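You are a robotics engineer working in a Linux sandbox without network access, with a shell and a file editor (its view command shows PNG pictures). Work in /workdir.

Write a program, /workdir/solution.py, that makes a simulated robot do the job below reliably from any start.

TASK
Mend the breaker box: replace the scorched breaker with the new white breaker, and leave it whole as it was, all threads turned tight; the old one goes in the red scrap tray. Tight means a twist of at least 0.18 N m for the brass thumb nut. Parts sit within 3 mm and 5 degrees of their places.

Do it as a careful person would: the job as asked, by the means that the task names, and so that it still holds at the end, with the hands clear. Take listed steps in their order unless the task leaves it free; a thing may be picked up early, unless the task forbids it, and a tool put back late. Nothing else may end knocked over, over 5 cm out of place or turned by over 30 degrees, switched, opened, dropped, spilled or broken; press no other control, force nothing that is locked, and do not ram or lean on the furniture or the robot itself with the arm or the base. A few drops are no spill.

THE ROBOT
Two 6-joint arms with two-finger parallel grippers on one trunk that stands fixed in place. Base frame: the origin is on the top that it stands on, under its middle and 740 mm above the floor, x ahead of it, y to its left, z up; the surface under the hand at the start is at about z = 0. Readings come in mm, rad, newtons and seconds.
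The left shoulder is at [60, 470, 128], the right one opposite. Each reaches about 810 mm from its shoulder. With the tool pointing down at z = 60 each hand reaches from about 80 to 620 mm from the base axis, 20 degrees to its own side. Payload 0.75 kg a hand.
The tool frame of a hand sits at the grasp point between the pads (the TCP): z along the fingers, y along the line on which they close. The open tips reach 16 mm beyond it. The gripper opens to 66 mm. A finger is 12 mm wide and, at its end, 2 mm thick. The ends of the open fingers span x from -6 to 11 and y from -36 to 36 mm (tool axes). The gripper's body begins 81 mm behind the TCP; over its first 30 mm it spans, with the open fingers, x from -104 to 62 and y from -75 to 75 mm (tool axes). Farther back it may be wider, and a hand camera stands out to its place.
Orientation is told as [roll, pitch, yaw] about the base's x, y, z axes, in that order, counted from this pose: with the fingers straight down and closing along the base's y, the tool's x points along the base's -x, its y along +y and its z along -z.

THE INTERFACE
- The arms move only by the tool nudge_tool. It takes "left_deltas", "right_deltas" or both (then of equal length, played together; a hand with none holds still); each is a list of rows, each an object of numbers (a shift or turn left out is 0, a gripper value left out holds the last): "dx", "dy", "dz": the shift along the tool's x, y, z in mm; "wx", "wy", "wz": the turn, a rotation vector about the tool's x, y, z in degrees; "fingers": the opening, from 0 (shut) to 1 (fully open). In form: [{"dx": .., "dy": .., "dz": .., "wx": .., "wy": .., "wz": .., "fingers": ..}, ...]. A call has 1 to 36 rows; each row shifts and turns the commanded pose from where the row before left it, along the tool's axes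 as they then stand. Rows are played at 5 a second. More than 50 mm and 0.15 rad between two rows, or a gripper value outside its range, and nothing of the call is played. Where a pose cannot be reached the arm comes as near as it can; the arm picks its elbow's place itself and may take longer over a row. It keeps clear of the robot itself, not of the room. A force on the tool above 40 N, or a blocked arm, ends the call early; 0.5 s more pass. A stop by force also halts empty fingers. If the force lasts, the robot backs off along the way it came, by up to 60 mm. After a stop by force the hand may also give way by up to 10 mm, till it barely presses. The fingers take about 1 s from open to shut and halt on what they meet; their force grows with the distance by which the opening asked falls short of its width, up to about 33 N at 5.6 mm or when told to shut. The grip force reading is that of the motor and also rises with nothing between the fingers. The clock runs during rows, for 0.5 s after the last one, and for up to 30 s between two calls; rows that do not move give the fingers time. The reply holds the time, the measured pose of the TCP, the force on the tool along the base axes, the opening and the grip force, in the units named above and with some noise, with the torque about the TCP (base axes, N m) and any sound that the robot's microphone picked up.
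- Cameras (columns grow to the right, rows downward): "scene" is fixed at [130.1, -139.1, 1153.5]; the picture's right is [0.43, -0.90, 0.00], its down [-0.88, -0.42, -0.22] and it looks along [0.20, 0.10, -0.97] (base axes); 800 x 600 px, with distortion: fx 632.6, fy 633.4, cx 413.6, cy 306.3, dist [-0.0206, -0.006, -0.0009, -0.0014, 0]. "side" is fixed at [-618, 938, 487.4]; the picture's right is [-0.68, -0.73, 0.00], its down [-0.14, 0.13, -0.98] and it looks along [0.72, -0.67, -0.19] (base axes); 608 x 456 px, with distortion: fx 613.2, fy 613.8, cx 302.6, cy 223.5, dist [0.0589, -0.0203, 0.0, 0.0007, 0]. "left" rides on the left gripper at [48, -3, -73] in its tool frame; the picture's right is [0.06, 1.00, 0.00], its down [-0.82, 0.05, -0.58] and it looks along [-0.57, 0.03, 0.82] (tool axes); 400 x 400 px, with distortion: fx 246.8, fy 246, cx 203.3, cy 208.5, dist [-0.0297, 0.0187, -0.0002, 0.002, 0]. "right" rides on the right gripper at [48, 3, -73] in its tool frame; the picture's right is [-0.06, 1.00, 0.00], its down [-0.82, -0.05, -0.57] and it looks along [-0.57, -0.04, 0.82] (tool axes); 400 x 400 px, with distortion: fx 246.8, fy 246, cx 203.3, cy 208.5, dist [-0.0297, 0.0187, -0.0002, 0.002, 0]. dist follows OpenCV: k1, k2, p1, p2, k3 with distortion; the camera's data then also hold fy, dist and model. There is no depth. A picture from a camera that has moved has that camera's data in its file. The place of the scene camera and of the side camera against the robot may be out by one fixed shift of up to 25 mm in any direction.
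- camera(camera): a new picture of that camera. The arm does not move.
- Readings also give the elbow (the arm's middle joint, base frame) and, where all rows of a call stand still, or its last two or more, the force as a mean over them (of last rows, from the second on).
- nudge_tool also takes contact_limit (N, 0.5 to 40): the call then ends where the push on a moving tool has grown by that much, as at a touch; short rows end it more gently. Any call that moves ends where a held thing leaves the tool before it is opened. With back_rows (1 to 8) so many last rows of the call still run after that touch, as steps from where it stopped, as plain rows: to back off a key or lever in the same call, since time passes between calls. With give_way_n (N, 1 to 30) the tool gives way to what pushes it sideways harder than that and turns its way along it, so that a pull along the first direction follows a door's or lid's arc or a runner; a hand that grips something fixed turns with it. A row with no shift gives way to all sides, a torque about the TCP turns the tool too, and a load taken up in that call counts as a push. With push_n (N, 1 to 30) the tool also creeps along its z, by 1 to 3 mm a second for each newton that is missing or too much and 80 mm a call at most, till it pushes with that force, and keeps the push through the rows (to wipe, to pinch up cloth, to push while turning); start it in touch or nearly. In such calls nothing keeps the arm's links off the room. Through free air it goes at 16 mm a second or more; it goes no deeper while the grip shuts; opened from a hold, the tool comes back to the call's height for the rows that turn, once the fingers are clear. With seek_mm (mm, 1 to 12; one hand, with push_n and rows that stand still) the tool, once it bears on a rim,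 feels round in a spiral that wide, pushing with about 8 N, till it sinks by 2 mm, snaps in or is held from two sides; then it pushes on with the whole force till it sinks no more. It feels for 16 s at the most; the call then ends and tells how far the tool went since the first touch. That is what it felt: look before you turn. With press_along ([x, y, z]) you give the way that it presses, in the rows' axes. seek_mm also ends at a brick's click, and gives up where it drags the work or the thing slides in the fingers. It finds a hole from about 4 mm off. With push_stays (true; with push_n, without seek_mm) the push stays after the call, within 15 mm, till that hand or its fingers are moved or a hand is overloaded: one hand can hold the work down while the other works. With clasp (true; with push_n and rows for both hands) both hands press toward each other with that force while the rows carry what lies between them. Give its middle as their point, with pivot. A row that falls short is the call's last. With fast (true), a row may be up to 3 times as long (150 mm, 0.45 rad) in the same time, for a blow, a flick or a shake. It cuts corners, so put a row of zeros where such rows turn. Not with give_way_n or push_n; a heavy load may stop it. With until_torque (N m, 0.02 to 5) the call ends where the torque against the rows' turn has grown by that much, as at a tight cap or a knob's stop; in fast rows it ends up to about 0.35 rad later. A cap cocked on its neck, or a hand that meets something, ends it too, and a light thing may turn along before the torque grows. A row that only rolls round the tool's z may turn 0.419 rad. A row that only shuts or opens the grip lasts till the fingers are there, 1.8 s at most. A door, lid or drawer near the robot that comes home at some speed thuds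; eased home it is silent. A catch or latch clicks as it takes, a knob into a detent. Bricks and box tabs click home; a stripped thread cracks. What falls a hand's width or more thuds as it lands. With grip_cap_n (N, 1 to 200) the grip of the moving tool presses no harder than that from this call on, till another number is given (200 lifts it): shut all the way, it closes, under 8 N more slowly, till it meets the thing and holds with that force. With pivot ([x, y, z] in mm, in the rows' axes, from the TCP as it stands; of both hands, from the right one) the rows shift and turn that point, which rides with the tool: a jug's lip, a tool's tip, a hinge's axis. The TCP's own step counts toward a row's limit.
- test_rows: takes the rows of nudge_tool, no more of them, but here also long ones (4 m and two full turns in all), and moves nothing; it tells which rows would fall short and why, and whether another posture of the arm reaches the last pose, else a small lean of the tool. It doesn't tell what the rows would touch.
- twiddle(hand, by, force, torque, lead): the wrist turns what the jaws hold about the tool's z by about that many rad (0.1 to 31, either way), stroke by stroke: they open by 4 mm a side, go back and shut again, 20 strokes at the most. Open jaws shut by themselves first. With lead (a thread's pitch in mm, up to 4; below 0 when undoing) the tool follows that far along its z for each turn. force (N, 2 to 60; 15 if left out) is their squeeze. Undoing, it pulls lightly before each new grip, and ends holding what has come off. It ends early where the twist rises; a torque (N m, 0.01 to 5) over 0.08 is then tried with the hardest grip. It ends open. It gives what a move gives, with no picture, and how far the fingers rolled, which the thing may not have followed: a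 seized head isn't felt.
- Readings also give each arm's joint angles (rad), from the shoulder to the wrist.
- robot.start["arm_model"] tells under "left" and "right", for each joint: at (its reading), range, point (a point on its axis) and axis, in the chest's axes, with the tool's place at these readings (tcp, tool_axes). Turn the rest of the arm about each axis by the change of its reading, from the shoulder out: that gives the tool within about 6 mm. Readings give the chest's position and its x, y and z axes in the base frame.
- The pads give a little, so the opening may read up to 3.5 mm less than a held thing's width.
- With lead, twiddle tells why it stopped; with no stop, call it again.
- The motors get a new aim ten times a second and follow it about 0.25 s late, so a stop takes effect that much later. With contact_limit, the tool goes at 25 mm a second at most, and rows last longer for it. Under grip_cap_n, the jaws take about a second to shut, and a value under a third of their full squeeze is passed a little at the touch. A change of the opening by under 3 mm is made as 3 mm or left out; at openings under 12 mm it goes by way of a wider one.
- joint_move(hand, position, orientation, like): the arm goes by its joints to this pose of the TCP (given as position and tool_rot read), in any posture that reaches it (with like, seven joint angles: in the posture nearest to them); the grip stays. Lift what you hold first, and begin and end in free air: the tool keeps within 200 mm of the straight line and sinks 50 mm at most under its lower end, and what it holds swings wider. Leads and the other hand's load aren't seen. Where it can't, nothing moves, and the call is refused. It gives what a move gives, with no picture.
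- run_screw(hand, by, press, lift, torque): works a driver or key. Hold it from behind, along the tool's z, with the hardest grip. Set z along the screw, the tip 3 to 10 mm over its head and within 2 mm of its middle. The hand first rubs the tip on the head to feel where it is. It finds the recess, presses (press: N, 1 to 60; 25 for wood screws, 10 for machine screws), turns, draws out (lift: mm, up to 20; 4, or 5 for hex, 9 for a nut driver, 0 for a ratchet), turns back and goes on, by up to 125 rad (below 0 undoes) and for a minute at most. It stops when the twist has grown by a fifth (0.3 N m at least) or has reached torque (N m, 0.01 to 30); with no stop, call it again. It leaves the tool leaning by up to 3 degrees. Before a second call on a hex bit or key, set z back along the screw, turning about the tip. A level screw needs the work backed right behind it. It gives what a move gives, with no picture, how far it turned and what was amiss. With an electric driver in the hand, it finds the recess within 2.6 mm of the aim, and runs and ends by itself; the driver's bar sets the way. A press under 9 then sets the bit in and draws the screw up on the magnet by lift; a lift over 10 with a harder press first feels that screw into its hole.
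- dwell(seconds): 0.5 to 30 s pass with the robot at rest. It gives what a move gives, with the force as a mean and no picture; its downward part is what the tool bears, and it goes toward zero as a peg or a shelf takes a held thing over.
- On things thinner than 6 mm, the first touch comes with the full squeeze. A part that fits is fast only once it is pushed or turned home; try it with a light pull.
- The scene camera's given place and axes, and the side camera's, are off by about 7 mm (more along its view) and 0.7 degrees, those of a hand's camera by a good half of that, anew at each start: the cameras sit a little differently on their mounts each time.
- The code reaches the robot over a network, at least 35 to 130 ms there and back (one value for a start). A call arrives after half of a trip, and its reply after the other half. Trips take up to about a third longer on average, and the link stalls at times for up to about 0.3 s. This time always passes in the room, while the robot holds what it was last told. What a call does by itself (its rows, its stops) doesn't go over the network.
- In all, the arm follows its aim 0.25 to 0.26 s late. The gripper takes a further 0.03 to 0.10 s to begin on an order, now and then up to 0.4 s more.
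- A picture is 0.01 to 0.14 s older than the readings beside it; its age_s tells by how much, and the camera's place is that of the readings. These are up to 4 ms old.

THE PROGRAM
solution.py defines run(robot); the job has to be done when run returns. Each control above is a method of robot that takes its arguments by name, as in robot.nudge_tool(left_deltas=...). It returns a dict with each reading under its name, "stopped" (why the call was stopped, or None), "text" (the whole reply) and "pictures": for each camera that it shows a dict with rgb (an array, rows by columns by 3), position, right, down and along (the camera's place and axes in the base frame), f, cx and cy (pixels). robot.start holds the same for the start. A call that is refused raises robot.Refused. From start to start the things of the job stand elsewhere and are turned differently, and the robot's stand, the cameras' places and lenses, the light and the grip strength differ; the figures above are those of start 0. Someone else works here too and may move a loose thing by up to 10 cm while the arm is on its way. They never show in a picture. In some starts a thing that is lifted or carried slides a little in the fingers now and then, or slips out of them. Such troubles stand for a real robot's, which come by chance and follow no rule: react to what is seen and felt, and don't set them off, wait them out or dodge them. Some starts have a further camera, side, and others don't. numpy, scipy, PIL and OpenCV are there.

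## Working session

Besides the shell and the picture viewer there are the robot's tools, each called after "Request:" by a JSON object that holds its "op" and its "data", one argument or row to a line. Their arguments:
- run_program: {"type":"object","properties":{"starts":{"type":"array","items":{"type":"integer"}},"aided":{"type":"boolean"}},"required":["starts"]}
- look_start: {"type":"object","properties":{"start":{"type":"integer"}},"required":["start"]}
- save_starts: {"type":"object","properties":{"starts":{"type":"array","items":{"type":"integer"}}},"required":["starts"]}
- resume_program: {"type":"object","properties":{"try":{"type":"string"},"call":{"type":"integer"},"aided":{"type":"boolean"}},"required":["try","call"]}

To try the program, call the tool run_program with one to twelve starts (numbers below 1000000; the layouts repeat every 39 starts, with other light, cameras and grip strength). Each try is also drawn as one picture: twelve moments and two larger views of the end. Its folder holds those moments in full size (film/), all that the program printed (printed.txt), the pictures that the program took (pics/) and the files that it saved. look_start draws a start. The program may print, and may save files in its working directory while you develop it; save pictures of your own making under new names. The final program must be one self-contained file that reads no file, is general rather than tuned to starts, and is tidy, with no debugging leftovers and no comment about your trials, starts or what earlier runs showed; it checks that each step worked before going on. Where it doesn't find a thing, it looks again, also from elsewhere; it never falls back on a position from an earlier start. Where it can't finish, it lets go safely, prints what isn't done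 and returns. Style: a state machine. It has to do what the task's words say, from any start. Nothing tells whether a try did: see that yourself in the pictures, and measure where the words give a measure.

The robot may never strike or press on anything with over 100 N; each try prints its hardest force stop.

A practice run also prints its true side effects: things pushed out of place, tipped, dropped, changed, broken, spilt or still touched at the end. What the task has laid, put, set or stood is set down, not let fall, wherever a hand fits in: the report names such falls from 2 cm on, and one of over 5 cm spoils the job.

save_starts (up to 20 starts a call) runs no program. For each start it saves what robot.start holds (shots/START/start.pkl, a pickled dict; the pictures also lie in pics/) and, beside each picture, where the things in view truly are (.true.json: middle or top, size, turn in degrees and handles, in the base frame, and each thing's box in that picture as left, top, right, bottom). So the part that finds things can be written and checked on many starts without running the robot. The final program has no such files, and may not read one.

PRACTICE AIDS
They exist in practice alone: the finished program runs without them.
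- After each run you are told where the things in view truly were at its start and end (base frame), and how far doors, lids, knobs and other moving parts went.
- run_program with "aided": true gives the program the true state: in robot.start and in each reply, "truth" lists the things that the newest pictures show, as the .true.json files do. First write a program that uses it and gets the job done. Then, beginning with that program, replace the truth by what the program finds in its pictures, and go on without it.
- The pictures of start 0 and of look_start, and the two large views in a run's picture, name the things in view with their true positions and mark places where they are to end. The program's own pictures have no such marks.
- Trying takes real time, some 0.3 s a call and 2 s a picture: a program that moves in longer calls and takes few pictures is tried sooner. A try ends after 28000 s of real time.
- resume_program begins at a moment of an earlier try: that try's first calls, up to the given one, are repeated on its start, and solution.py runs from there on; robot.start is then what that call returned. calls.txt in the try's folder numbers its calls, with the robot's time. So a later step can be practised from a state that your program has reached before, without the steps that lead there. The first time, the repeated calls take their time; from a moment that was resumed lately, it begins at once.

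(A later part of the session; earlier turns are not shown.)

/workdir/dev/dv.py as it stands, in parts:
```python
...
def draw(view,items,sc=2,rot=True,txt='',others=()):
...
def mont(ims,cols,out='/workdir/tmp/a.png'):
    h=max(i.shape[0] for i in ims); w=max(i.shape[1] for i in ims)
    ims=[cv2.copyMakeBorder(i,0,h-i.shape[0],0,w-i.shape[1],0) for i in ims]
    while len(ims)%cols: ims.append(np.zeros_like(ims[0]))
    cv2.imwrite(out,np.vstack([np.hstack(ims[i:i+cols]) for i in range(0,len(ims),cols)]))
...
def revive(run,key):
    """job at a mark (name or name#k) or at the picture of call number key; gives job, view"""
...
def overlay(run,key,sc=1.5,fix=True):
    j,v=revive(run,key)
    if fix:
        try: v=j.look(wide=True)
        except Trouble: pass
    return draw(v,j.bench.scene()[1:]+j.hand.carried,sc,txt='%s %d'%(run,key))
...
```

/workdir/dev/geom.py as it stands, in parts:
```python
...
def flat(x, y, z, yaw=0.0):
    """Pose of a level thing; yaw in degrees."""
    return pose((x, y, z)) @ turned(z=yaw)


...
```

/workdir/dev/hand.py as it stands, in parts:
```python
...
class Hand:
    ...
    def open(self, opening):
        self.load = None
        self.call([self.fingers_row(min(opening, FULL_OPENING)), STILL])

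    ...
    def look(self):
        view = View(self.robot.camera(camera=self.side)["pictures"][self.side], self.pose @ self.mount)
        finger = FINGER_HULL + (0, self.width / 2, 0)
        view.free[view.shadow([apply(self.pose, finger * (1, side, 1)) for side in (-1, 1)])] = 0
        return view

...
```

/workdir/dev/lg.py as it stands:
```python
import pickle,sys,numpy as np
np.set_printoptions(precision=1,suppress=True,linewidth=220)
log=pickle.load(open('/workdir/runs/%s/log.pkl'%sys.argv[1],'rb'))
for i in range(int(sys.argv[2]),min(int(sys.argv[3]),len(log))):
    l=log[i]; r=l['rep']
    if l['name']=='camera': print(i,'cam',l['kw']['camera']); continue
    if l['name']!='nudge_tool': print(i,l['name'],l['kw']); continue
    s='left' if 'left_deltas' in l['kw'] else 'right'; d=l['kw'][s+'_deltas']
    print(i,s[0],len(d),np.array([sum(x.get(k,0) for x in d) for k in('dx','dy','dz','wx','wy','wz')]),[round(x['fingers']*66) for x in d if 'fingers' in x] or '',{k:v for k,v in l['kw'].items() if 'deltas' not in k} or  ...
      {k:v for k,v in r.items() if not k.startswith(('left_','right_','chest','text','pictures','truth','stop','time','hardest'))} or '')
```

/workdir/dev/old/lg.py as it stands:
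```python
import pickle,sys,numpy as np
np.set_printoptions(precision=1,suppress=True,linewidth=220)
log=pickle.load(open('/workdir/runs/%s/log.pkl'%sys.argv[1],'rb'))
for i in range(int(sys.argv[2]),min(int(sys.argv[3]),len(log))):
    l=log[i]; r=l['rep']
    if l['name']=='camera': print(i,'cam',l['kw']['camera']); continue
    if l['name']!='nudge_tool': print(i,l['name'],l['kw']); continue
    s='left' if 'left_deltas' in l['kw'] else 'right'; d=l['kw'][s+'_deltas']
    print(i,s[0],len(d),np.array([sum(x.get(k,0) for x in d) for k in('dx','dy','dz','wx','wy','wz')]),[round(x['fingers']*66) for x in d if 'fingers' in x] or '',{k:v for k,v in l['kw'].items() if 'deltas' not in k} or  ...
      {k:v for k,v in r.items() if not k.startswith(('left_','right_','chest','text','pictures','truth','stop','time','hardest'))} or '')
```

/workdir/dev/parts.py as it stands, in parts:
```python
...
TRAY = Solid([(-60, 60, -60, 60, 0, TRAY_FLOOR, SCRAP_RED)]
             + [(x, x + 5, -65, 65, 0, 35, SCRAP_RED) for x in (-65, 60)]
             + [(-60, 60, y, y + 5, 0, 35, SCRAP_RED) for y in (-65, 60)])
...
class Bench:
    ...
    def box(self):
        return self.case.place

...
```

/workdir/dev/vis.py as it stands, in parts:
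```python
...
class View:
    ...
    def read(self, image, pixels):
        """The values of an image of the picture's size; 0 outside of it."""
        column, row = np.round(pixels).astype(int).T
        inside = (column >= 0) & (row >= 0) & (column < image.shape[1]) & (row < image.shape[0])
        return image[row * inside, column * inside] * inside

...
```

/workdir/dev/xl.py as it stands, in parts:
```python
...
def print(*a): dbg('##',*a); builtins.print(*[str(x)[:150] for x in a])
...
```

```bash
cd /workdir; cat > tmp/t.py <<'P'
exec(open('/workdir/dev/dv.py').read())
r='018_start7'
mont([overlay(r,k,1.4) for k in (220,228,303,323,325,339)],3)
P
python3 tmp/t.py; python3 dev/lg.py 018_start7 219 229 | cut -c1-200; python3 dev/lg.py 018_start7 243 252 | cut -c1-200
```

```text
219 r 9 [-18.    1.3  95.6   1.9  -1.   -0. ]  {'contact_limit': 20} -> [199.7, -1.9, 56.7] [-3.7  5.7 -1.8] F [0.1, 1.4, 2.9] tz -0.02 w 38.9 356.5  {"right joints allow a turn about the tool's z of"
220 cam right
221 r 1 [ 3.3  1.5  6.1  0.5 -0.2  0.2]   -> [197.8, -2.1, 50.0] [-4.5  5.5 -2.3] F [-2.0, -3.6, 1.8] tz -0.01 w 38.9 357.7  {"right joints allow a turn about the tool's z of": [1.745, -4.189]}
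222 r 1 [ 0.6  0.8  0.1 -0.2 -0.1 -0.7]   -> [197.8, -1.3, 49.7] [-4.3  5.4 -2.1] F [-0.3, 1.5, 2.3] tz -0.02 w 38.9 358.5  {"right joints allow a turn about the tool's z of": [1.745, -4.189]}
223 r 3 [ 0.3  0.5 10.9 -0.4  0.2 -0. ]   -> [197.3, -1.7, 40.8] [-3.9  5.5 -1.6] F [-0.8, -1.2, 2.2] tz 0.03 w 38.9 359.9  {"right joints allow a turn about the tool's z of": [1.745, -4.189]}
224 r 10 [0. 0. 0. 0. 0. 0.]  {'push_n': 2, 'press_along': [-0.10994752489780102, 0.011230145435438883, 0.9938739485479768]} -> [197.3, -0.8, 35.3] [-3.5  5.5 -1.4] F [0.6, 0.5, 5.5] tz 0.03 w 38.9 36
225 r 3 [-6.   0.5  4.3  0.5  0.2 -0.1]   -> [198.2, 0.5, 35.1] [-3.5  5.6 -0.6] F [-3.7, -10.6, 8.7] tz 0.07 w 38.9 363.7  {"right joints allow a turn about the tool's z of": [1.745, -4.189]}
226 r 2 [0. 0. 0. 0. 0. 0.] [53]  -> [199.7, -1.0, 30.7] [-4.1  5.8 -1.2] F [-1.9, -4.2, 3.7] tz 0.02 w 52.8 364.9  {"right joints allow a turn about the tool's z of": [1.745, -4.189]}
227 r 6 [  1.5  -0.3 -40.   -1.   -0.4  -0.3]   -> [201.3, -2.0, 51.9] [-4.9  6.  -1. ] F [0.4, 2.5, -5.1] tz -0.02 w 52.8 366.7  {"right joints allow a turn about the tool's z of": [1.745, -4.189]}
228 cam right
243 cam right
244 r 5 [  1.5 -14.5  77.5  -8.6  -2.5   0.5]   -> [437.8, -373.2, 122.3] [ 7.  -1.1 88. ] F [-0.3, 1.0, 2.0] tz 0.01 w 44.4 391.2  {"right joints allow a turn about the tool's z of": [4.363, -1.745]}
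245 cam right
246 r 1 [-4.4 -1.2 27.1 -0.4  3.1  0.3]   -> [436.2, -367.9, 96.0] [ 7.7  1.6 88.1] F [0.2, 0.7, 2.2] tz -0.01 w 44.4 392.5  {"right joints allow a turn about the tool's z of": [4.189, -1.745]}
247 r 3 [-0.4 -1.7 10.9  0.   0.1 -0.1]   -> [437.3, -368.0, 86.7] [ 7.6  2.  87.8] F [0.6, 0.2, 8.6] tz -0.08 w 44.4 393.7  {"right joints allow a turn about the tool's z of": [4.189, -1.745]}
248 r 10 [0. 0. 0. 0. 0. 0.]  {'push_n': 2, 'press_along': [0.0004189700687464473, -0.09445386177993759, 0.9955291519884982]} -> [437.5, -368.0, 86.7] [ 7.5  2.  88. ] F [0.6, 0.0, 2.4] tz -0.05 w 44.
249 r 2 [0. 0. 0. 0. 0. 0.] [58]  -> [437.3, -368.0, 86.5] [ 7.6  2.  88. ] F [0.4, -0.1, 2.0] tz 0.0 w 58.6 397.5  {"right joints allow a turn about the tool's z of": [4.189, -1.745]}
250 r 7 [  0.7   1.  -38.3   0.9  -0.3  -0.2]   -> [438.4, -368.4, 112.8] [ 8.2  2.4 88. ] F [1.2, 0.5, -5.1] tz 0.01 w 58.6 399.5  {"right joints allow a turn about the tool's z of": [4.189, -1.745]}
251 cam right
```

View /workdir/tmp/a.png

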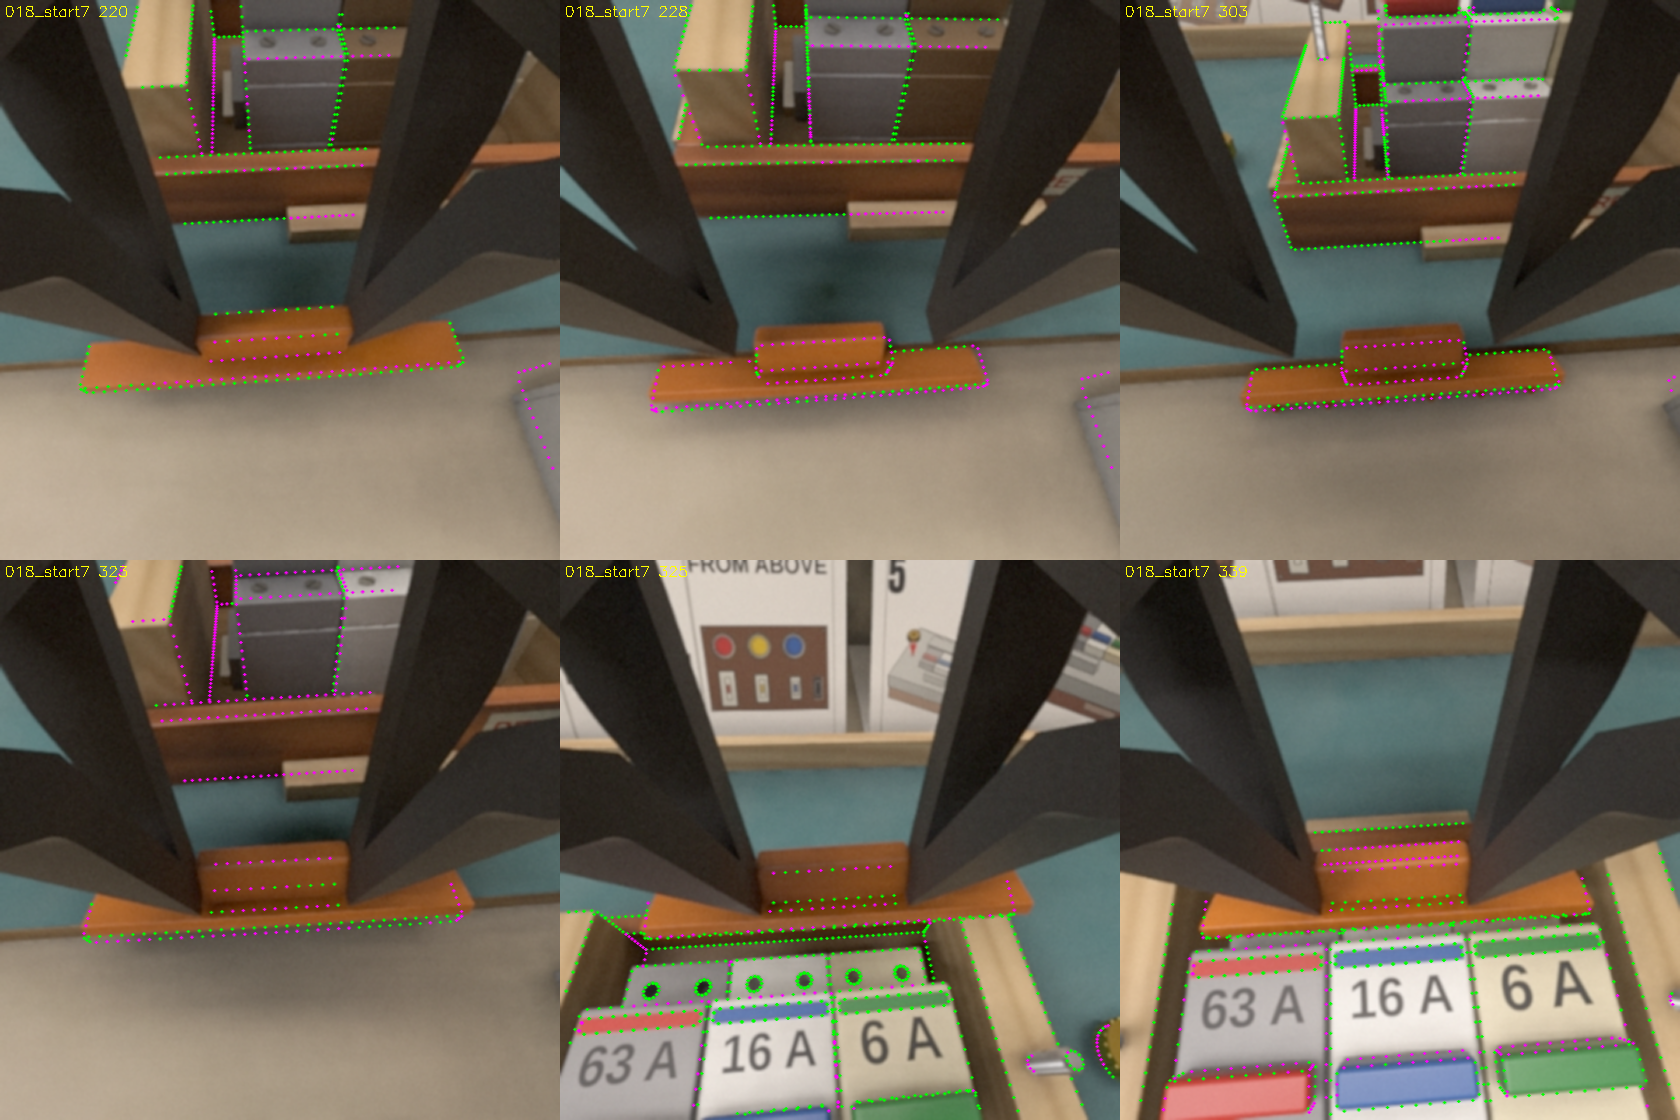

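```bash
cd /workdir; cat > tmp/t.py <<'P'
exec(open('/workdir/dev/dv.py').read())
r='018_start7'
ims=[]
for r,k in (('018_start0',44),('018_start7',245),('018_start7',251)):
    j,v=revive(r,k); v=j.look(wide=True); ims.append(draw(v,[(TRAY,flat(428+j.bench.box[0,3]-318,-365+j.bench.box[1,3]+45,12))]+j.hand.carried,1.3))
mont(ims,3)
P
python3 tmp/t.py; grep -n -E "^==|Trouble|true|detect|stroke|sink|push|heard" runs/018_start2/dbg.txt | cut -c1-140 | sed -n '/take:right/,$p' | grep -v "stroke (162" | head -120
```

```text
68:== take:right 152 t 276.4 shift [-2.  -1.9 -1.4] [-1.5 -1.2 -2.4]
73:== lift:right 162 t 285.0 shift [-2.  -1.9 -1.3] [-1.5 -1.3 -2.3]
76:   true [([319.0, 112.0, 20.0], -21.0, 0), ([319.0, -126.0, 120.0], 0.0, 0)]
77:== park:right 165 t 287.9 shift [-2.  -2.  -1.3] [-1.4 -1.3 -2.5]
83:   push 2 {'rows': 10} dz -5.8 [1.2 0.3 8.9] h -62.0
86:   true [([319.0, 112.0, 20.0], -21.0, 0), ([285.0, -192.0, 20.0], 1.0, 0)]
87:== take:cover 175 t 302.2 shift [-2.5 -1.8 -1.2] [-1.6 -1.5 -2.4]
92:== lift:cover 186 t 314.1 shift [-0.8 -1.  -1.5] [-1.4 -1.5 -2.4]
95:   true [([318.0, -45.0, 103.0], -90.0, 0)]
96:== park:cover 189 t 317.3 shift [-1.7 -1.  -1.5] [-1.  -1.8 -2.6]
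100:   push 2 {'rows': 10} dz -4.7 [0.6 1.3 4.8] h -42.7
102:   true [([105.0, -189.0, 24.0], -89.0, 0)]
103:== take:busbar 200 t 334.1 shift [-1.7 -1.  -1.5] [-1.  -1.8 -2.6]
108:== lift:busbar 210 t 346.1 shift [-1.4 -1.7 -1.3] [-1.4 -1.8 -2.6]
109:   ! 211 {'heard': 'pop'}
112:   true [([349.0, -44.0, 109.0], -90.0, 0)]
113:== park:busbar 213 t 349.2 shift [-0.9  0.2 -1.5] [-1.4 -1.7 -2.3]
119:   push 2 {'rows': 10} dz -0.7 [-1.9 -2.8  3. ] h -54.5
122:   true [([187.0, 0.0, 14.0], -90.0, 16)]
123:== take:scorched 225 t 365.7 shift [-0.6 -1.  -2. ] [-1.4 -1.4 -1.7]
128:== lift:scorched 240 t 382.2 shift [-0.8 -0.4 -1.6] [-1.5 -1.5 -2. ]
129:   ! 241 {'heard': 'pop'}
132:   true [([316.0, -47.0, 137.0], -90.0, 1)]
133:== scrap:scorched 243 t 386.5 shift [-0.5  0.7 -1.4] [-1.4 -1.6 -2.5]
142:## Trouble: the scrap tray is not where it was.
143:   true [([431.0, -371.0, 97.0], -90.0, 4)]
144:== recover:scorched 247 t 392.7 shift [-3.6 -0.2 -1.1] [-1.8 -0.1 -2. ]
145:   true [([432.0, -371.0, 129.0], -90.0, 4)]
146:== search:scrap 249 t 396.4 shift [-3.6 -0.2 -1.1] [-1.8 -0.1 -2. ]
148:   251 detect scrap tray 0.60 129 (array([ 422.4, -370.3,   30.6]), 0, 9) [([428.0, -365.0, 30.0], -90.0, 0)] 0.6s
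150:   253 detect scrap tray 0.36 85 (array([ 418. , -377.8,   32. ]), 78, 4) [([428.0, -365.0, 30.0], -90.0, 0)] 0.5s
152:   257 detect scrap tray 0.58 132 (array([ 424. , -370.7,   44. ]), 0, 3) [([428.0, -365.0, 30.0], -90.0, 0)] 0.5s
154:   259 detect scrap tray 0.35 63 (array([ 400.4, -374.2,   33. ]), -1, 6) [([428.0, -365.0, 30.0], -90.0, 0)] 0.6s
157:   261 detect scrap tray 0.58 103 (array([ 419.7, -355.4,   27. ]), 1, 1) [([428.0, -365.0, 30.0], -90.0, 0)] 0.4s
159:   263 detect scrap tray 0.50 78 (array([ 401.6, -373.2,   31.2]), 89, 7) [([428.0, -365.0, 30.0], -90.0, 0)] 0.5s
162:   265 detect scrap tray 0.00 0 None [([428.0, -365.0, 30.0], -90.0, 0)] 0.0s
165:   267 detect scrap tray 0.00 0 None [([428.0, -365.0, 30.0], -90.0, 0)] 0.1s
168:   269 detect scrap tray 0.00 0 None [([428.0, -365.0, 30.0], -90.0, 0)] 0.0s
171:   271 detect scrap tray 0.71 180 (array([ 430.1, -366.3,   32.8]), 89, 9) [([428.0, -365.0, 30.0], -90.0, 0)] 0.5s
173:   273 detect scrap tray 0.35 58 (array([ 404.8, -367.6,   35.8]), 87, 7) [([428.0, -365.0, 30.0], -90.0, 0)] 0.6s
176:   275 detect scrap tray 0.00 0 None [([428.0, -365.0, 30.0], -90.0, 0)] 0.1s
179:   277 detect scrap tray 0.00 0 None [([428.0, -365.0, 30.0], -90.0, 0)] 0.1s
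182:   279 detect scrap tray 0.00 0 None [([428.0, -365.0, 30.0], -90.0, 0)] 0.0s
183:## Trouble: the scrap tray was not found.
184:   true [([428.0, -365.0, 30.0], -90.0, 0)]
185:== recover:scrap 279 t 442.0 shift [-0.9  1.5 -1.3] [-0.9 -1.7 -3.1]
186:   true [([428.0, -365.0, 30.0], -90.0, 0)]
187:== search:scrap 280 t 443.6 shift [-0.9  1.5 -1.3] [-0.9 -1.7 -3.1]
189:   282 detect scrap tray 0.38 90 (array([ 428.3, -368.5,   36.5]), 84, 4) [([428.0, -365.0, 30.0], -90.0, 0)] 0.6s
191:   286 detect scrap tray 0.37 74 (array([ 415.4, -369.1,   32.5]), -2, 5) [([428.0, -365.0, 30.0], -90.0, 0)] 0.5s
194:   288 detect scrap tray 0.57 123 (array([ 418.5, -356.9,   37.4]), 90, 3) [([428.0, -365.0, 30.0], -90.0, 0)] 0.5s
196:   290 detect scrap tray 0.61 137 (array([ 426.4, -374.3,   32.3]), 0, 3) [([428.0, -365.0, 30.0], -90.0, 0)] 0.6s
197:   true [([428.0, -365.0, 30.0], -90.0, 0)]
198:== scrap:scorched 290 t 459.7 shift [-1.9 -0.2 -0.1] [-2.  -1.7 -2.5]
206:   push 2 {'rows': 10} dz -9.1 [2.4 1.1 2.6] h 3.1
208:## Trouble: the scorched breaker is not where it was.
209:   true [([431.0, -370.0, 53.0], -160.0, 0)]
210:== recover:scorched 302 t 472.9 shift [-1.9 -0.2 -0.1] [-2.  -1.7 -2.5]
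211:   true [([431.0, -370.0, 53.0], -160.0, 0)]
212:== search:scorched 305 t 477.4 shift [-1.9 -0.2 -0.1] [-2.  -1.7 -2.5]
213:   307 detect scorched breaker 0.54 122 (array([ 428.6, -372.5,   71. ]), -69, 7) [([431.0, -370.0, 53.0], -160.0, 0)] 12.7s
214:   309 detect scorched breaker 0.58 86 (array([ 455.2, -386.8,   47.8]), 114, 91) [([431.0, -370.0, 53.0], -160.0, 0)] 12.4s
215:   313 detect scorched breaker 0.60 79 (array([ 422. , -367.1,   81. ]), -74, 93) [([431.0, -370.0, 53.0], -160.0, 0)] 12.7s
216:   315 detect scorched breaker 0.54 123 (array([ 428.4, -372.1,   65.7]), 109, 3) [([431.0, -370.0, 53.0], -160.0, 0)] 13.5s
218:   318 detect scorched breaker 0.81 175 (array([ 377.5, -287.6,   83.9]), -63, 4) [([431.0, -370.0, 53.0], -160.0, 0)] 4.4s
220:   320 detect scorched breaker 0.59 131 (array([ 397.7, -304.9,   75.7]), -64, 4) [([431.0, -370.0, 53.0], -160.0, 0)] 11.3s
221:   323 detect scorched breaker 0.43 75 (array([ 476.6, -418.2,   68.6]), 156, 7) [([431.0, -370.0, 53.0], -160.0, 0)] 10.7s
222:   325 detect scorched breaker 0.46 85 (array([ 556.1, -257.4,   65.1]), 88, 88) [([431.0, -370.0, 53.0], -160.0, 0)] 11.9s
224:   327 detect scorched breaker 0.65 83 (array([ 393.3, -333.4,   51.2]), 2, 87) [([431.0, -370.0, 53.0], -160.0, 0)] 7.6s
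225:   329 detect scorched breaker 0.59 141 (array([ 423.6, -371.3,   70.9]), 108, 5) [([431.0, -370.0, 53.0], -160.0, 0)] 9.1s
226:   true [([431.0, -370.0, 53.0], -160.0, 0)]
227:== take:new 329 t 609.4 shift [-0.6 -0.7 -1.2] [-1.7 -1.2 -2.4]
235:== lift:new 342 t 630.9 shift [-0.6 -0.7 -1.2] [-1.7 -1.2 -2.4]
238:   true [([360.0, -208.0, 67.0], -170.0, 0)]
239:== insert:new 344 t 632.9 shift [-0.6 -0.7 -1.2] [-1.7 -1.2 -2.4]
251:   sink False 15 [ 0.1  0.5 78.1  0.6  0.3  0.1] [ 2.5  1.3 50.5  0.4  0.1 -0.2] [-0.3 -2.4  0.9]
253:   push 6 {'seek_mm': 2} dz -49.1 [-5.3 -7.5 -1.9] h 1.4
254:   sink True 0 [0.3 2.8 1.4 1.3 0.1 0. ] [0.3 2.8 1.4 1.3 0.1 0. ] [-5.3 -7.5 -1.9]
255:   true [([318.0, -45.0, 58.0], -89.0, 0)]
256:== press_home:new 382 t 676.0 shift [-0.4  0.5 -1.5] [-1.4 -1.5 -2.5]
257:   ! 383 {'heard': 'snap'}
258:   push 23  dz -1.5 [-4.  -8.4 23.3] h -0.1
263:   true [([318.0, -45.0, 57.0], -89.0, 0)]
264:== take:busbar 387 t 681.4 shift [-1.1 -0.3 -1.5] [-1.3 -1.4 -2.1]
273:== lift:busbar 411 t 706.6 shift [-0.5  0.5  0.5] [-0.2 -0.9 -1.5]
276:   true [([192.0, 0.0, 32.0], -91.0, 9)]
277:== insert:busbar 413 t 708.6 shift [-0.1  0.3 -0.1] [ 0.1 -1.5 -1.7]
289:   sink True 2 [ 0.6  0.6 13.3 -0.2 -0.8  0. ] [ 0.4  0.   4.5 -0.8  0.  -0.1] [ -9.  -12.7  -2.1]
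290:   true [([350.0, -45.0, 74.0], -90.0, 4)]
291:== press_home:busbar 442 t 732.1 shift [-1.  -0.3 -1.5] [-1.5 -1.9 -2.3]
292:   ! 443 {'heard': 'snap'}
293:   push 23  dz -4.7 [-3.9 -8.9 26.2] h -0.2
298:   true [([349.0, -45.0, 70.0], -89.0, 0)]
299:== take:cover 447 t 737.5 shift [-1.2 -0.6 -1.6] [-1.6 -1.9 -2.4]
304:== lift:cover 462 t 753.3 shift [-1.2 -0.6 -1.6] [-1.6 -1.9 -2.4]
306:   true [([104.0, -186.0, 49.0], -89.0, 1)]
307:== insert:cover 464 t 755.3 shift [-1.2 -0.6 -1.6] [-1.6 -1.9 -2.4]
318:   sink True 8 [ 0.1 -0.4 27.8  0.1 -0.1  0.4] [ 0.1  0.3  0.  -0.4  0.6 -0.2] [-3.1 -5.2  4.5]
319:   true [([319.0, -44.0, 67.0], -90.0, 0)]
320:== press_home:cover 491 t 777.1 shift [-1.2 -0.1 -1.2] [-1.3 -1.8 -2.4]
321:   push 3  dz -0.3 [-3.2 -4.8  6.3] h -0.2
326:   true [([319.0, -44.0, 67.0], -90.0, 0)]
327:== take:right 496 t 782.9 shift [-1.2 -0.4 -1. ] [-1.4 -1.8 -2.2]
336:== lift:right 515 t 802.7 shift [-1.6 -2.1 -0.8] [-1.5 -0.9 -1.7]
339:   true [([319.0, 112.0, 20.0], -21.0, 0), ([287.0, -188.0, 46.0], 1.0, 1)]
340:== insert:right 517 t 804.7 shift [-1.6 -2.1 -0.8] [-1.5 -0.9 -1.7]
353:   sink True 2 [-0.3 -0.9 22.8  0.6 -0.5 -0.1] [ 0.4  1.3 10.1  0.1  0.3 -0.1] [-3.5 -3.8  0.4]
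354:   true [([319.0, 112.0, 20.0], -21.0, 0), ([319.0, -126.0, 93.0], 7.0, 4)]
355:== press_home:right 551 t 830.5 shift [-0.9 -1.3 -1.3] [-1.4 -1.2 -2.1]
356:   push 2  dz -4.6 [-2.7 -2.9  3.1] h 5.5
361:## Trouble: the right thumb nut is not where it was.
362:   true [([319.0, 112.0, 20.0], -21.0, 0), ([319.0, -126.0, 87.0], 7.0, 0)]
363:== recover:right 556 t 835.8 shift [-1.  -1.  -0.9] [-1.4 -1.4 -2.2]
364:   true [([319.0, 112.0, 20.0], -21.0, 0), ([319.0, -126.0, 87.0], 7.0, 0)]
365:== search:right 558 t 838.7 shift [-1.  -1.  -0.9] [-1.4 -1.4 -2.2]
367:   560 detect right thumb nut 0.91 73 (array([ 315.9, -125.4,   86. ]), 0, 3) [([319.0, 112.0, 20.0], -21.0, 0), ([319.0, -126.0, 87.0],
369:   562 detect right thumb nut 0.89 71 (array([ 316.1, -125.1,   85.6]), 0, 3) [([319.0, 112.0, 20.0], -21.0, 0), ([319.0, -126.0, 87.0],
370:   true [([319.0, 112.0, 20.0], -21.0, 0), ([319.0, -126.0, 87.0], 7.0, 0)]
371:== screw_down:right 562 t 842.8 shift [-0.8 -1.4 -1.3] [-1.3 -1.1 -2.2]
375:   stroke (-162, 324, 22) wrist 161 h 5.3 tq 0.00 w 24.8
```

View /workdir/tmp/a.png

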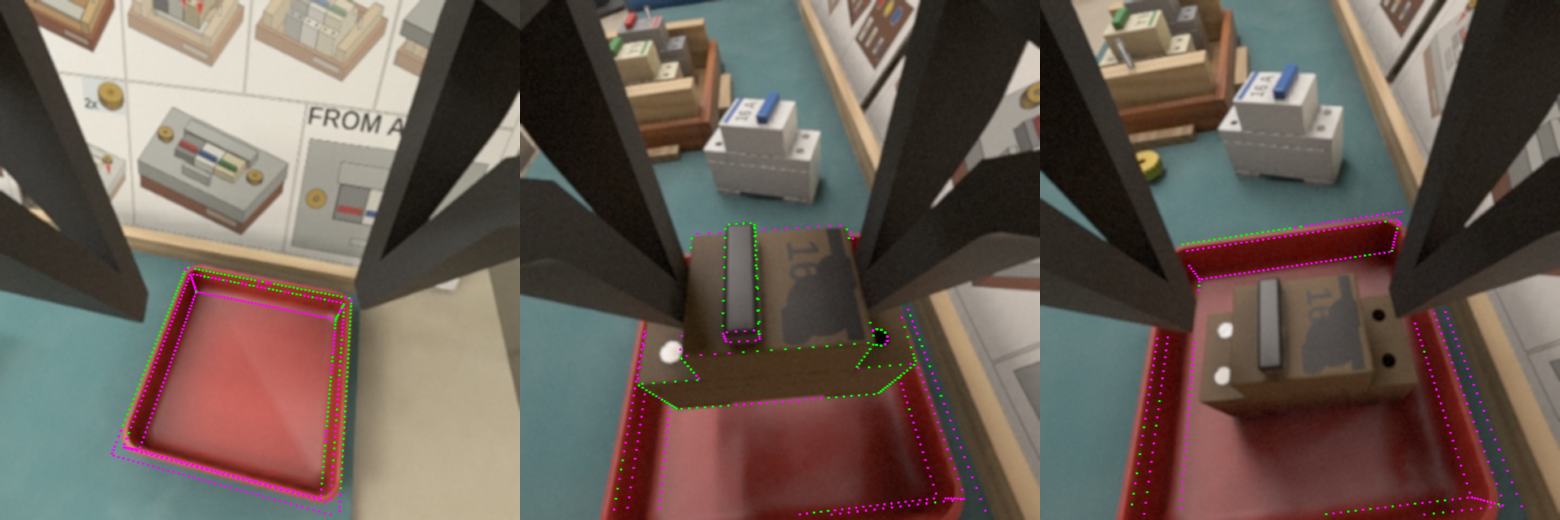

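```bash
cd /workdir; sed -n '/== screw_down:right/,$p' runs/018_start2/dbg.txt | cut -c1-140 | grep -v " box 0" | head -90; python3 - <<'P'
import pickle
log=pickle.load(open('runs/018_start2/log.pkl','rb'))
print([t for t in log[0]['rep']['truth'] if 'tray' in t['name']])
P
```

```text
== screw_down:right 562 t 842.8 shift [-0.8 -1.4 -1.3] [-1.3 -1.1 -2.2]
   567 left thumb nut 0.68 54 [-0.  -0.1  1.6  0.  -0.  -0. ] 0.0s
   stroke (-162, 324, 22) wrist 161 h 5.3 tq 0.00 w 24.8
   576 left thumb nut 0.41 33 [-0.   0.   0.2  0.   0.  -0. ] 0.1s
   stroke (-162, 324, 22) wrist 161 h 4.6 tq 0.03 w 24.4
   583 left thumb nut 0.54 43 [-0.1  0.   0.1 -0.  -0.   0. ] 0.1s
   stroke (-162, 324, 22) wrist 162 h 3.8 tq 0.00 w 24.4
   588 left thumb nut 0.54 43 [-0.   0.   0.1 -0.   0.  -0. ] 0.1s
   stroke (-162, 324, 22) wrist 162 h 3.0 tq 0.02 w 24.4
   593 left thumb nut 0.55 44 [-0.1 -0.  -0.1  0.   0.   0. ] 0.1s
   stroke (-162, 324, 22) wrist 162 h 2.0 tq 0.05 w 24.0
   599 left thumb nut 0.54 43 [-0.  0.  0. -0. -0. -0.] 0.1s
   stroke (-162, 324, 22) wrist 162 h 1.1 tq 0.05 w 24.0
   605 left thumb nut 0.47 38 [-0.  0. -0.  0.  0.  0.] 0.2s
   stroke (-162, 190, 200.0) wrist 28 h 0.6 tq -0.03 w 24.0
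   610 left thumb nut 0.61 49 [ 0.  -0.1 -0.1 -0.  -0.  -0. ] 0.1s
   stroke (-162, 190, 200.0) wrist 26 h 0.0 tq 0.36 w 22.1
   615 left thumb nut 0.65 52 [-0.1 -0.2  0.2  0.  -0.  -0. ] 0.0s
   ! 617 {'stopped': 'stopped in row 8 (right hand): the torque grew by the amount asked; the commanded pose is now the measured one', 'stop
   stroke (-162, 190, 200.0) wrist -139 h 0.1 tq -0.15 w 24.0
   619 left thumb nut 0.64 51 [-0.1 -0.1 -0.1 -0.  -0.   0. ] 0.0s
   true [([319.0, 112.0, 20.0], -21.0, 0), ([319.0, -126.0, 81.0], -96.0, 0)]
== tighten:right 619 t 953.2 shift [-2.3 -1.6 -1.5] [-2.  -1.1 -2. ]
   631 left thumb nut 0.66 53 [-0.1 -0.2  0.4  0.   0.  -0. ] 0.1s
   true [([319.0, 112.0, 20.0], -21.0, 0), ([319.0, -126.0, 81.0], -97.0, 0)]
== take:left 631 t 967.2 shift [-1.8 -1.6 -1.3] [-1.5 -1.1 -1.9]
   grip left lean 0 True open 38.5 tilt 0 yaw -90 3.4s
   636 left thumb nut 0.91 72 [-2.9  0.9  0.6 -0.3 -0.  -0. ] 0.1s
   638 left thumb nut 0.85 67 [ 1.3 -0.4 -1.2 -0.2 -0.1  0. ] 0.0s
   640 box 1.00 45 [-0.2  0.   0.6 -0.   0.1 -0.7] 0.1s
   640 left thumb nut 0.76 61 [ 0.6 -0.4 -0.5 -0.3 -0.1 -0. ] 0.0s
== lift:left 641 t 986.1 shift [ 0.3  1.2 -2.1] [ 2.9 -2.5 -3. ]
   643 left thumb nut 0.74 43 [-0.7 -0.2  0.  -0.7 -1.2 -0. ] 0.0s
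   true [([319.0, 112.0, 43.0], -20.0, 1), ([319.0, -126.0, 81.0], -97.0, 0)]
== insert:left 643 t 988.0 shift [ 0.3  1.2 -2.1] [ 2.9 -2.5 -3. ]
   645 left thumb nut 0.66 39 [ 1.2 -0.2 -0.2 -0.4 -4.4 -0. ] 0.1s
   647 left thumb nut 0.59 35 [ 0.1 -0.1  0.1 -0.4 -1.  -0. ] 0.0s
   650 left thumb nut 0.64 38 [ 0.1 -0.  -0.1 -0.2  0.5 -0. ] 0.0s
   655 left thumb nut 0.66 39 [-0.1  0.   0.2 -0.2 -0.6 -0. ] 0.0s
   659 left thumb nut 0.64 37 [ 0.1 -0.  -0.1 -0.1 -0.2 -0. ] 0.1s
   settle 10 [-0.4 -0.4  0.1  0.3  0.9  0.1]
   sink True 4 [ 0.4  0.4 21.9 -0.3 -0.9 -0.1] [ 0.3 -1.9  8.3  0.  -0.5 -0.1] [-2.   3.   0.4]
   true [([319.0, 36.0, 91.0], -20.0, 9), ([319.0, -126.0, 81.0], -97.0, 0)]
== press_home:left 673 t 1011.0 shift [ 0.2 -0.2 -1.7] [ 2.4 -2.9 -1.9]
   push 2  dz -3.7 [ 3.4 -7.5  9.1] h 4.6
   675 left thumb nut 0.73 43 [ 0.5  0.1 -0.5  0.3 -1.   0. ] 0.1s
   678 left thumb nut 0.81 62 [ 0.   1.1  0.1 -0.1  0.  -0. ] 0.1s
   true [([319.0, 36.0, 87.0], -20.0, 0), ([319.0, -126.0, 81.0], -97.0, 0)]
== screw_down:left 678 t 1016.6 shift [ 0.1 -0.4 -1.5] [ 2.5 -2.9 -1.8]
   683 left thumb nut 0.61 49 [ 0.  -0.1  0.1 -0.  -0.   0. ] 0.1s
   settle 6 [-0.3  1.2 -0.  -0.4 -0.4 -0. ]
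   stroke (-162, 324, 22) wrist 162 h 4.9 tq 0.02 w 25.3
   695 left thumb nut 0.62 50 [-0.1 -0.   0.1 -0.   0.   0. ] 0.0s
   stroke (-162, 324, 22) wrist 162 h 4.1 tq 0.03 w 24.1
   699 left thumb nut 0.64 51 [ 0.  -0.1  0.2  0.   0.  -0. ] 0.1s
   stroke (-162, 324, 22) wrist 162 h 3.3 tq 0.07 w 24.1
   705 left thumb nut 0.58 46 [-0.1 -0.   0.1 -0.  -0.   0. ] 0.2s
   stroke (-162, 324, 22) wrist 162 h 2.5 tq 0.04 w 24.1
   709 left thumb nut 0.60 48 [-0.1  0.1 -0.1 -0.   0.   0. ] 0.2s
   stroke (-162, 324, 22) wrist 161 h 1.5 tq 0.00 w 24.1
   714 left thumb nut 0.57 46 [ 0.1 -0.1  0.3  0.   0.  -0. ] 0.1s
   stroke (-162, 190, 200.0) wrist 28 h 1.3 tq -0.01 w 24.1
   718 left thumb nut 0.62 49 [ 0.1 -0.1 -0.  -0.  -0.   0. ] 0.0s
   ! 721 {'stopped': 'stopped in row 12 (left hand): the torque grew by the amount asked; the commanded pose is now the measured one', 'stop
   stroke (-162, 190, 200.0) wrist -113 h 1.1 tq -0.03 w 24.5
   723 left thumb nut 0.55 44 [ 0.1 -0.1 -0.3 -0.   0.  -0. ] 0.2s
   true [([317.0, 37.0, 82.0], -62.0, 0), ([319.0, -125.0, 81.0], -96.0, 0)]
== tighten:left 723 t 1105.7 shift [ 1.3 -0.4 -2. ] [ 2.8 -3.3 -2.8]
   747 left thumb nut 0.68 54 [ 0.  -0.   0.1 -0.  -0.  -0. ] 0.0s
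## Trouble: the left thumb nut is not tight.
   true [([317.0, 37.0, 82.0], -107.0, 0), ([319.0, -125.0, 81.0], -96.0, 0)]
== recover:left 747 t 1135.0 shift [ 1.4 -0.3 -2.1] [ 2.5 -2.8 -2.6]
   true [([317.0, 37.0, 82.0], -107.0, 0), ([319.0, -125.0, 81.0], -96.0, 0)]
== screw_down:left 750 t 1139.3 shift [ 1.4 -0.3 -2.1] [ 2.5 -2.8 -2.6]
   755 left thumb nut 0.61 49 [ 0.  -0.1 -0.1 -0.  -0.   0. ] 0.0s
   stroke (-162, 190, 200.0) wrist 28 h 0.2 tq 0.05 w 24.1
   761 left thumb nut 0.63 50 [-0.  -0.1  0.2  0.   0.   0. ] 0.1s
   stroke (-162, 190, 200.0) wrist 24 h 0.0 tq 0.59 w 23.8
   766 left thumb nut 0.59 47 [ 0.  -0.   0.1  0.   0.   0. ] 0.2s
   ! 772 {'stopped': 'stopped in row 21 (left hand): the held thing left the tool; the commanded pose is now the measured one', 'stopped in 
   stroke (-162, 190, 200.0) wrist -55 h 0.0 tq -0.01 w 0.2
   774 left thumb nut 0.77 61 [ 0.  -0.1 -0.1  0.   0.   0. ] 0.1s
   true [([319.0, 36.0, 81.0], -71.0, 0), ([319.0, -126.0, 81.0], -97.0, 0)]
== tighten:left 774 t 1186.8 shift [-0.9  0.9 -2. ] [ 2.3 -3.2 -2.2]
   ! 778 {'stopped': 'stopped in row 1 (left hand): the force on the tool passed its limit at 43 N (the readings are from after the stop); t
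## Trouble: the left hand was stopped: stopped in row 1 (left hand): the force on the tool passed its limit at 43 N (the readings are from a
   true [([320.0, 35.0, 81.0], -70.0, 0), ([320.0, -127.0, 81.0], -97.0, 0)]
== recover:left 778 t 1190.1 shift [-0.9  0.8 -2. ] [ 2.2 -3.1 -2.2]
   true [([320.0, 35.0, 81.0], -70.0, 0), ([320.0, -127.0, 81.0], -97.0, 0)]
== screw_down:left 781 t 1194.2 shift [-0.9  0.8 -2. ] [ 2.2 -3.1 -2.2]
[{'name': 'red scrap tray inside', 'top': [428.0, -365.0, 16.0], 'size': [120.0, 120.0], 'yaw': -90.0}, {'name': 'red scrap tray', 'centre': [428.0, -365.0, 30.0], 'size': [130.0, 130.0, 35.0], 'yaw': -90.0, 'tilt': 0, 'foot_top_z': [12.0, 47.0]}]
```

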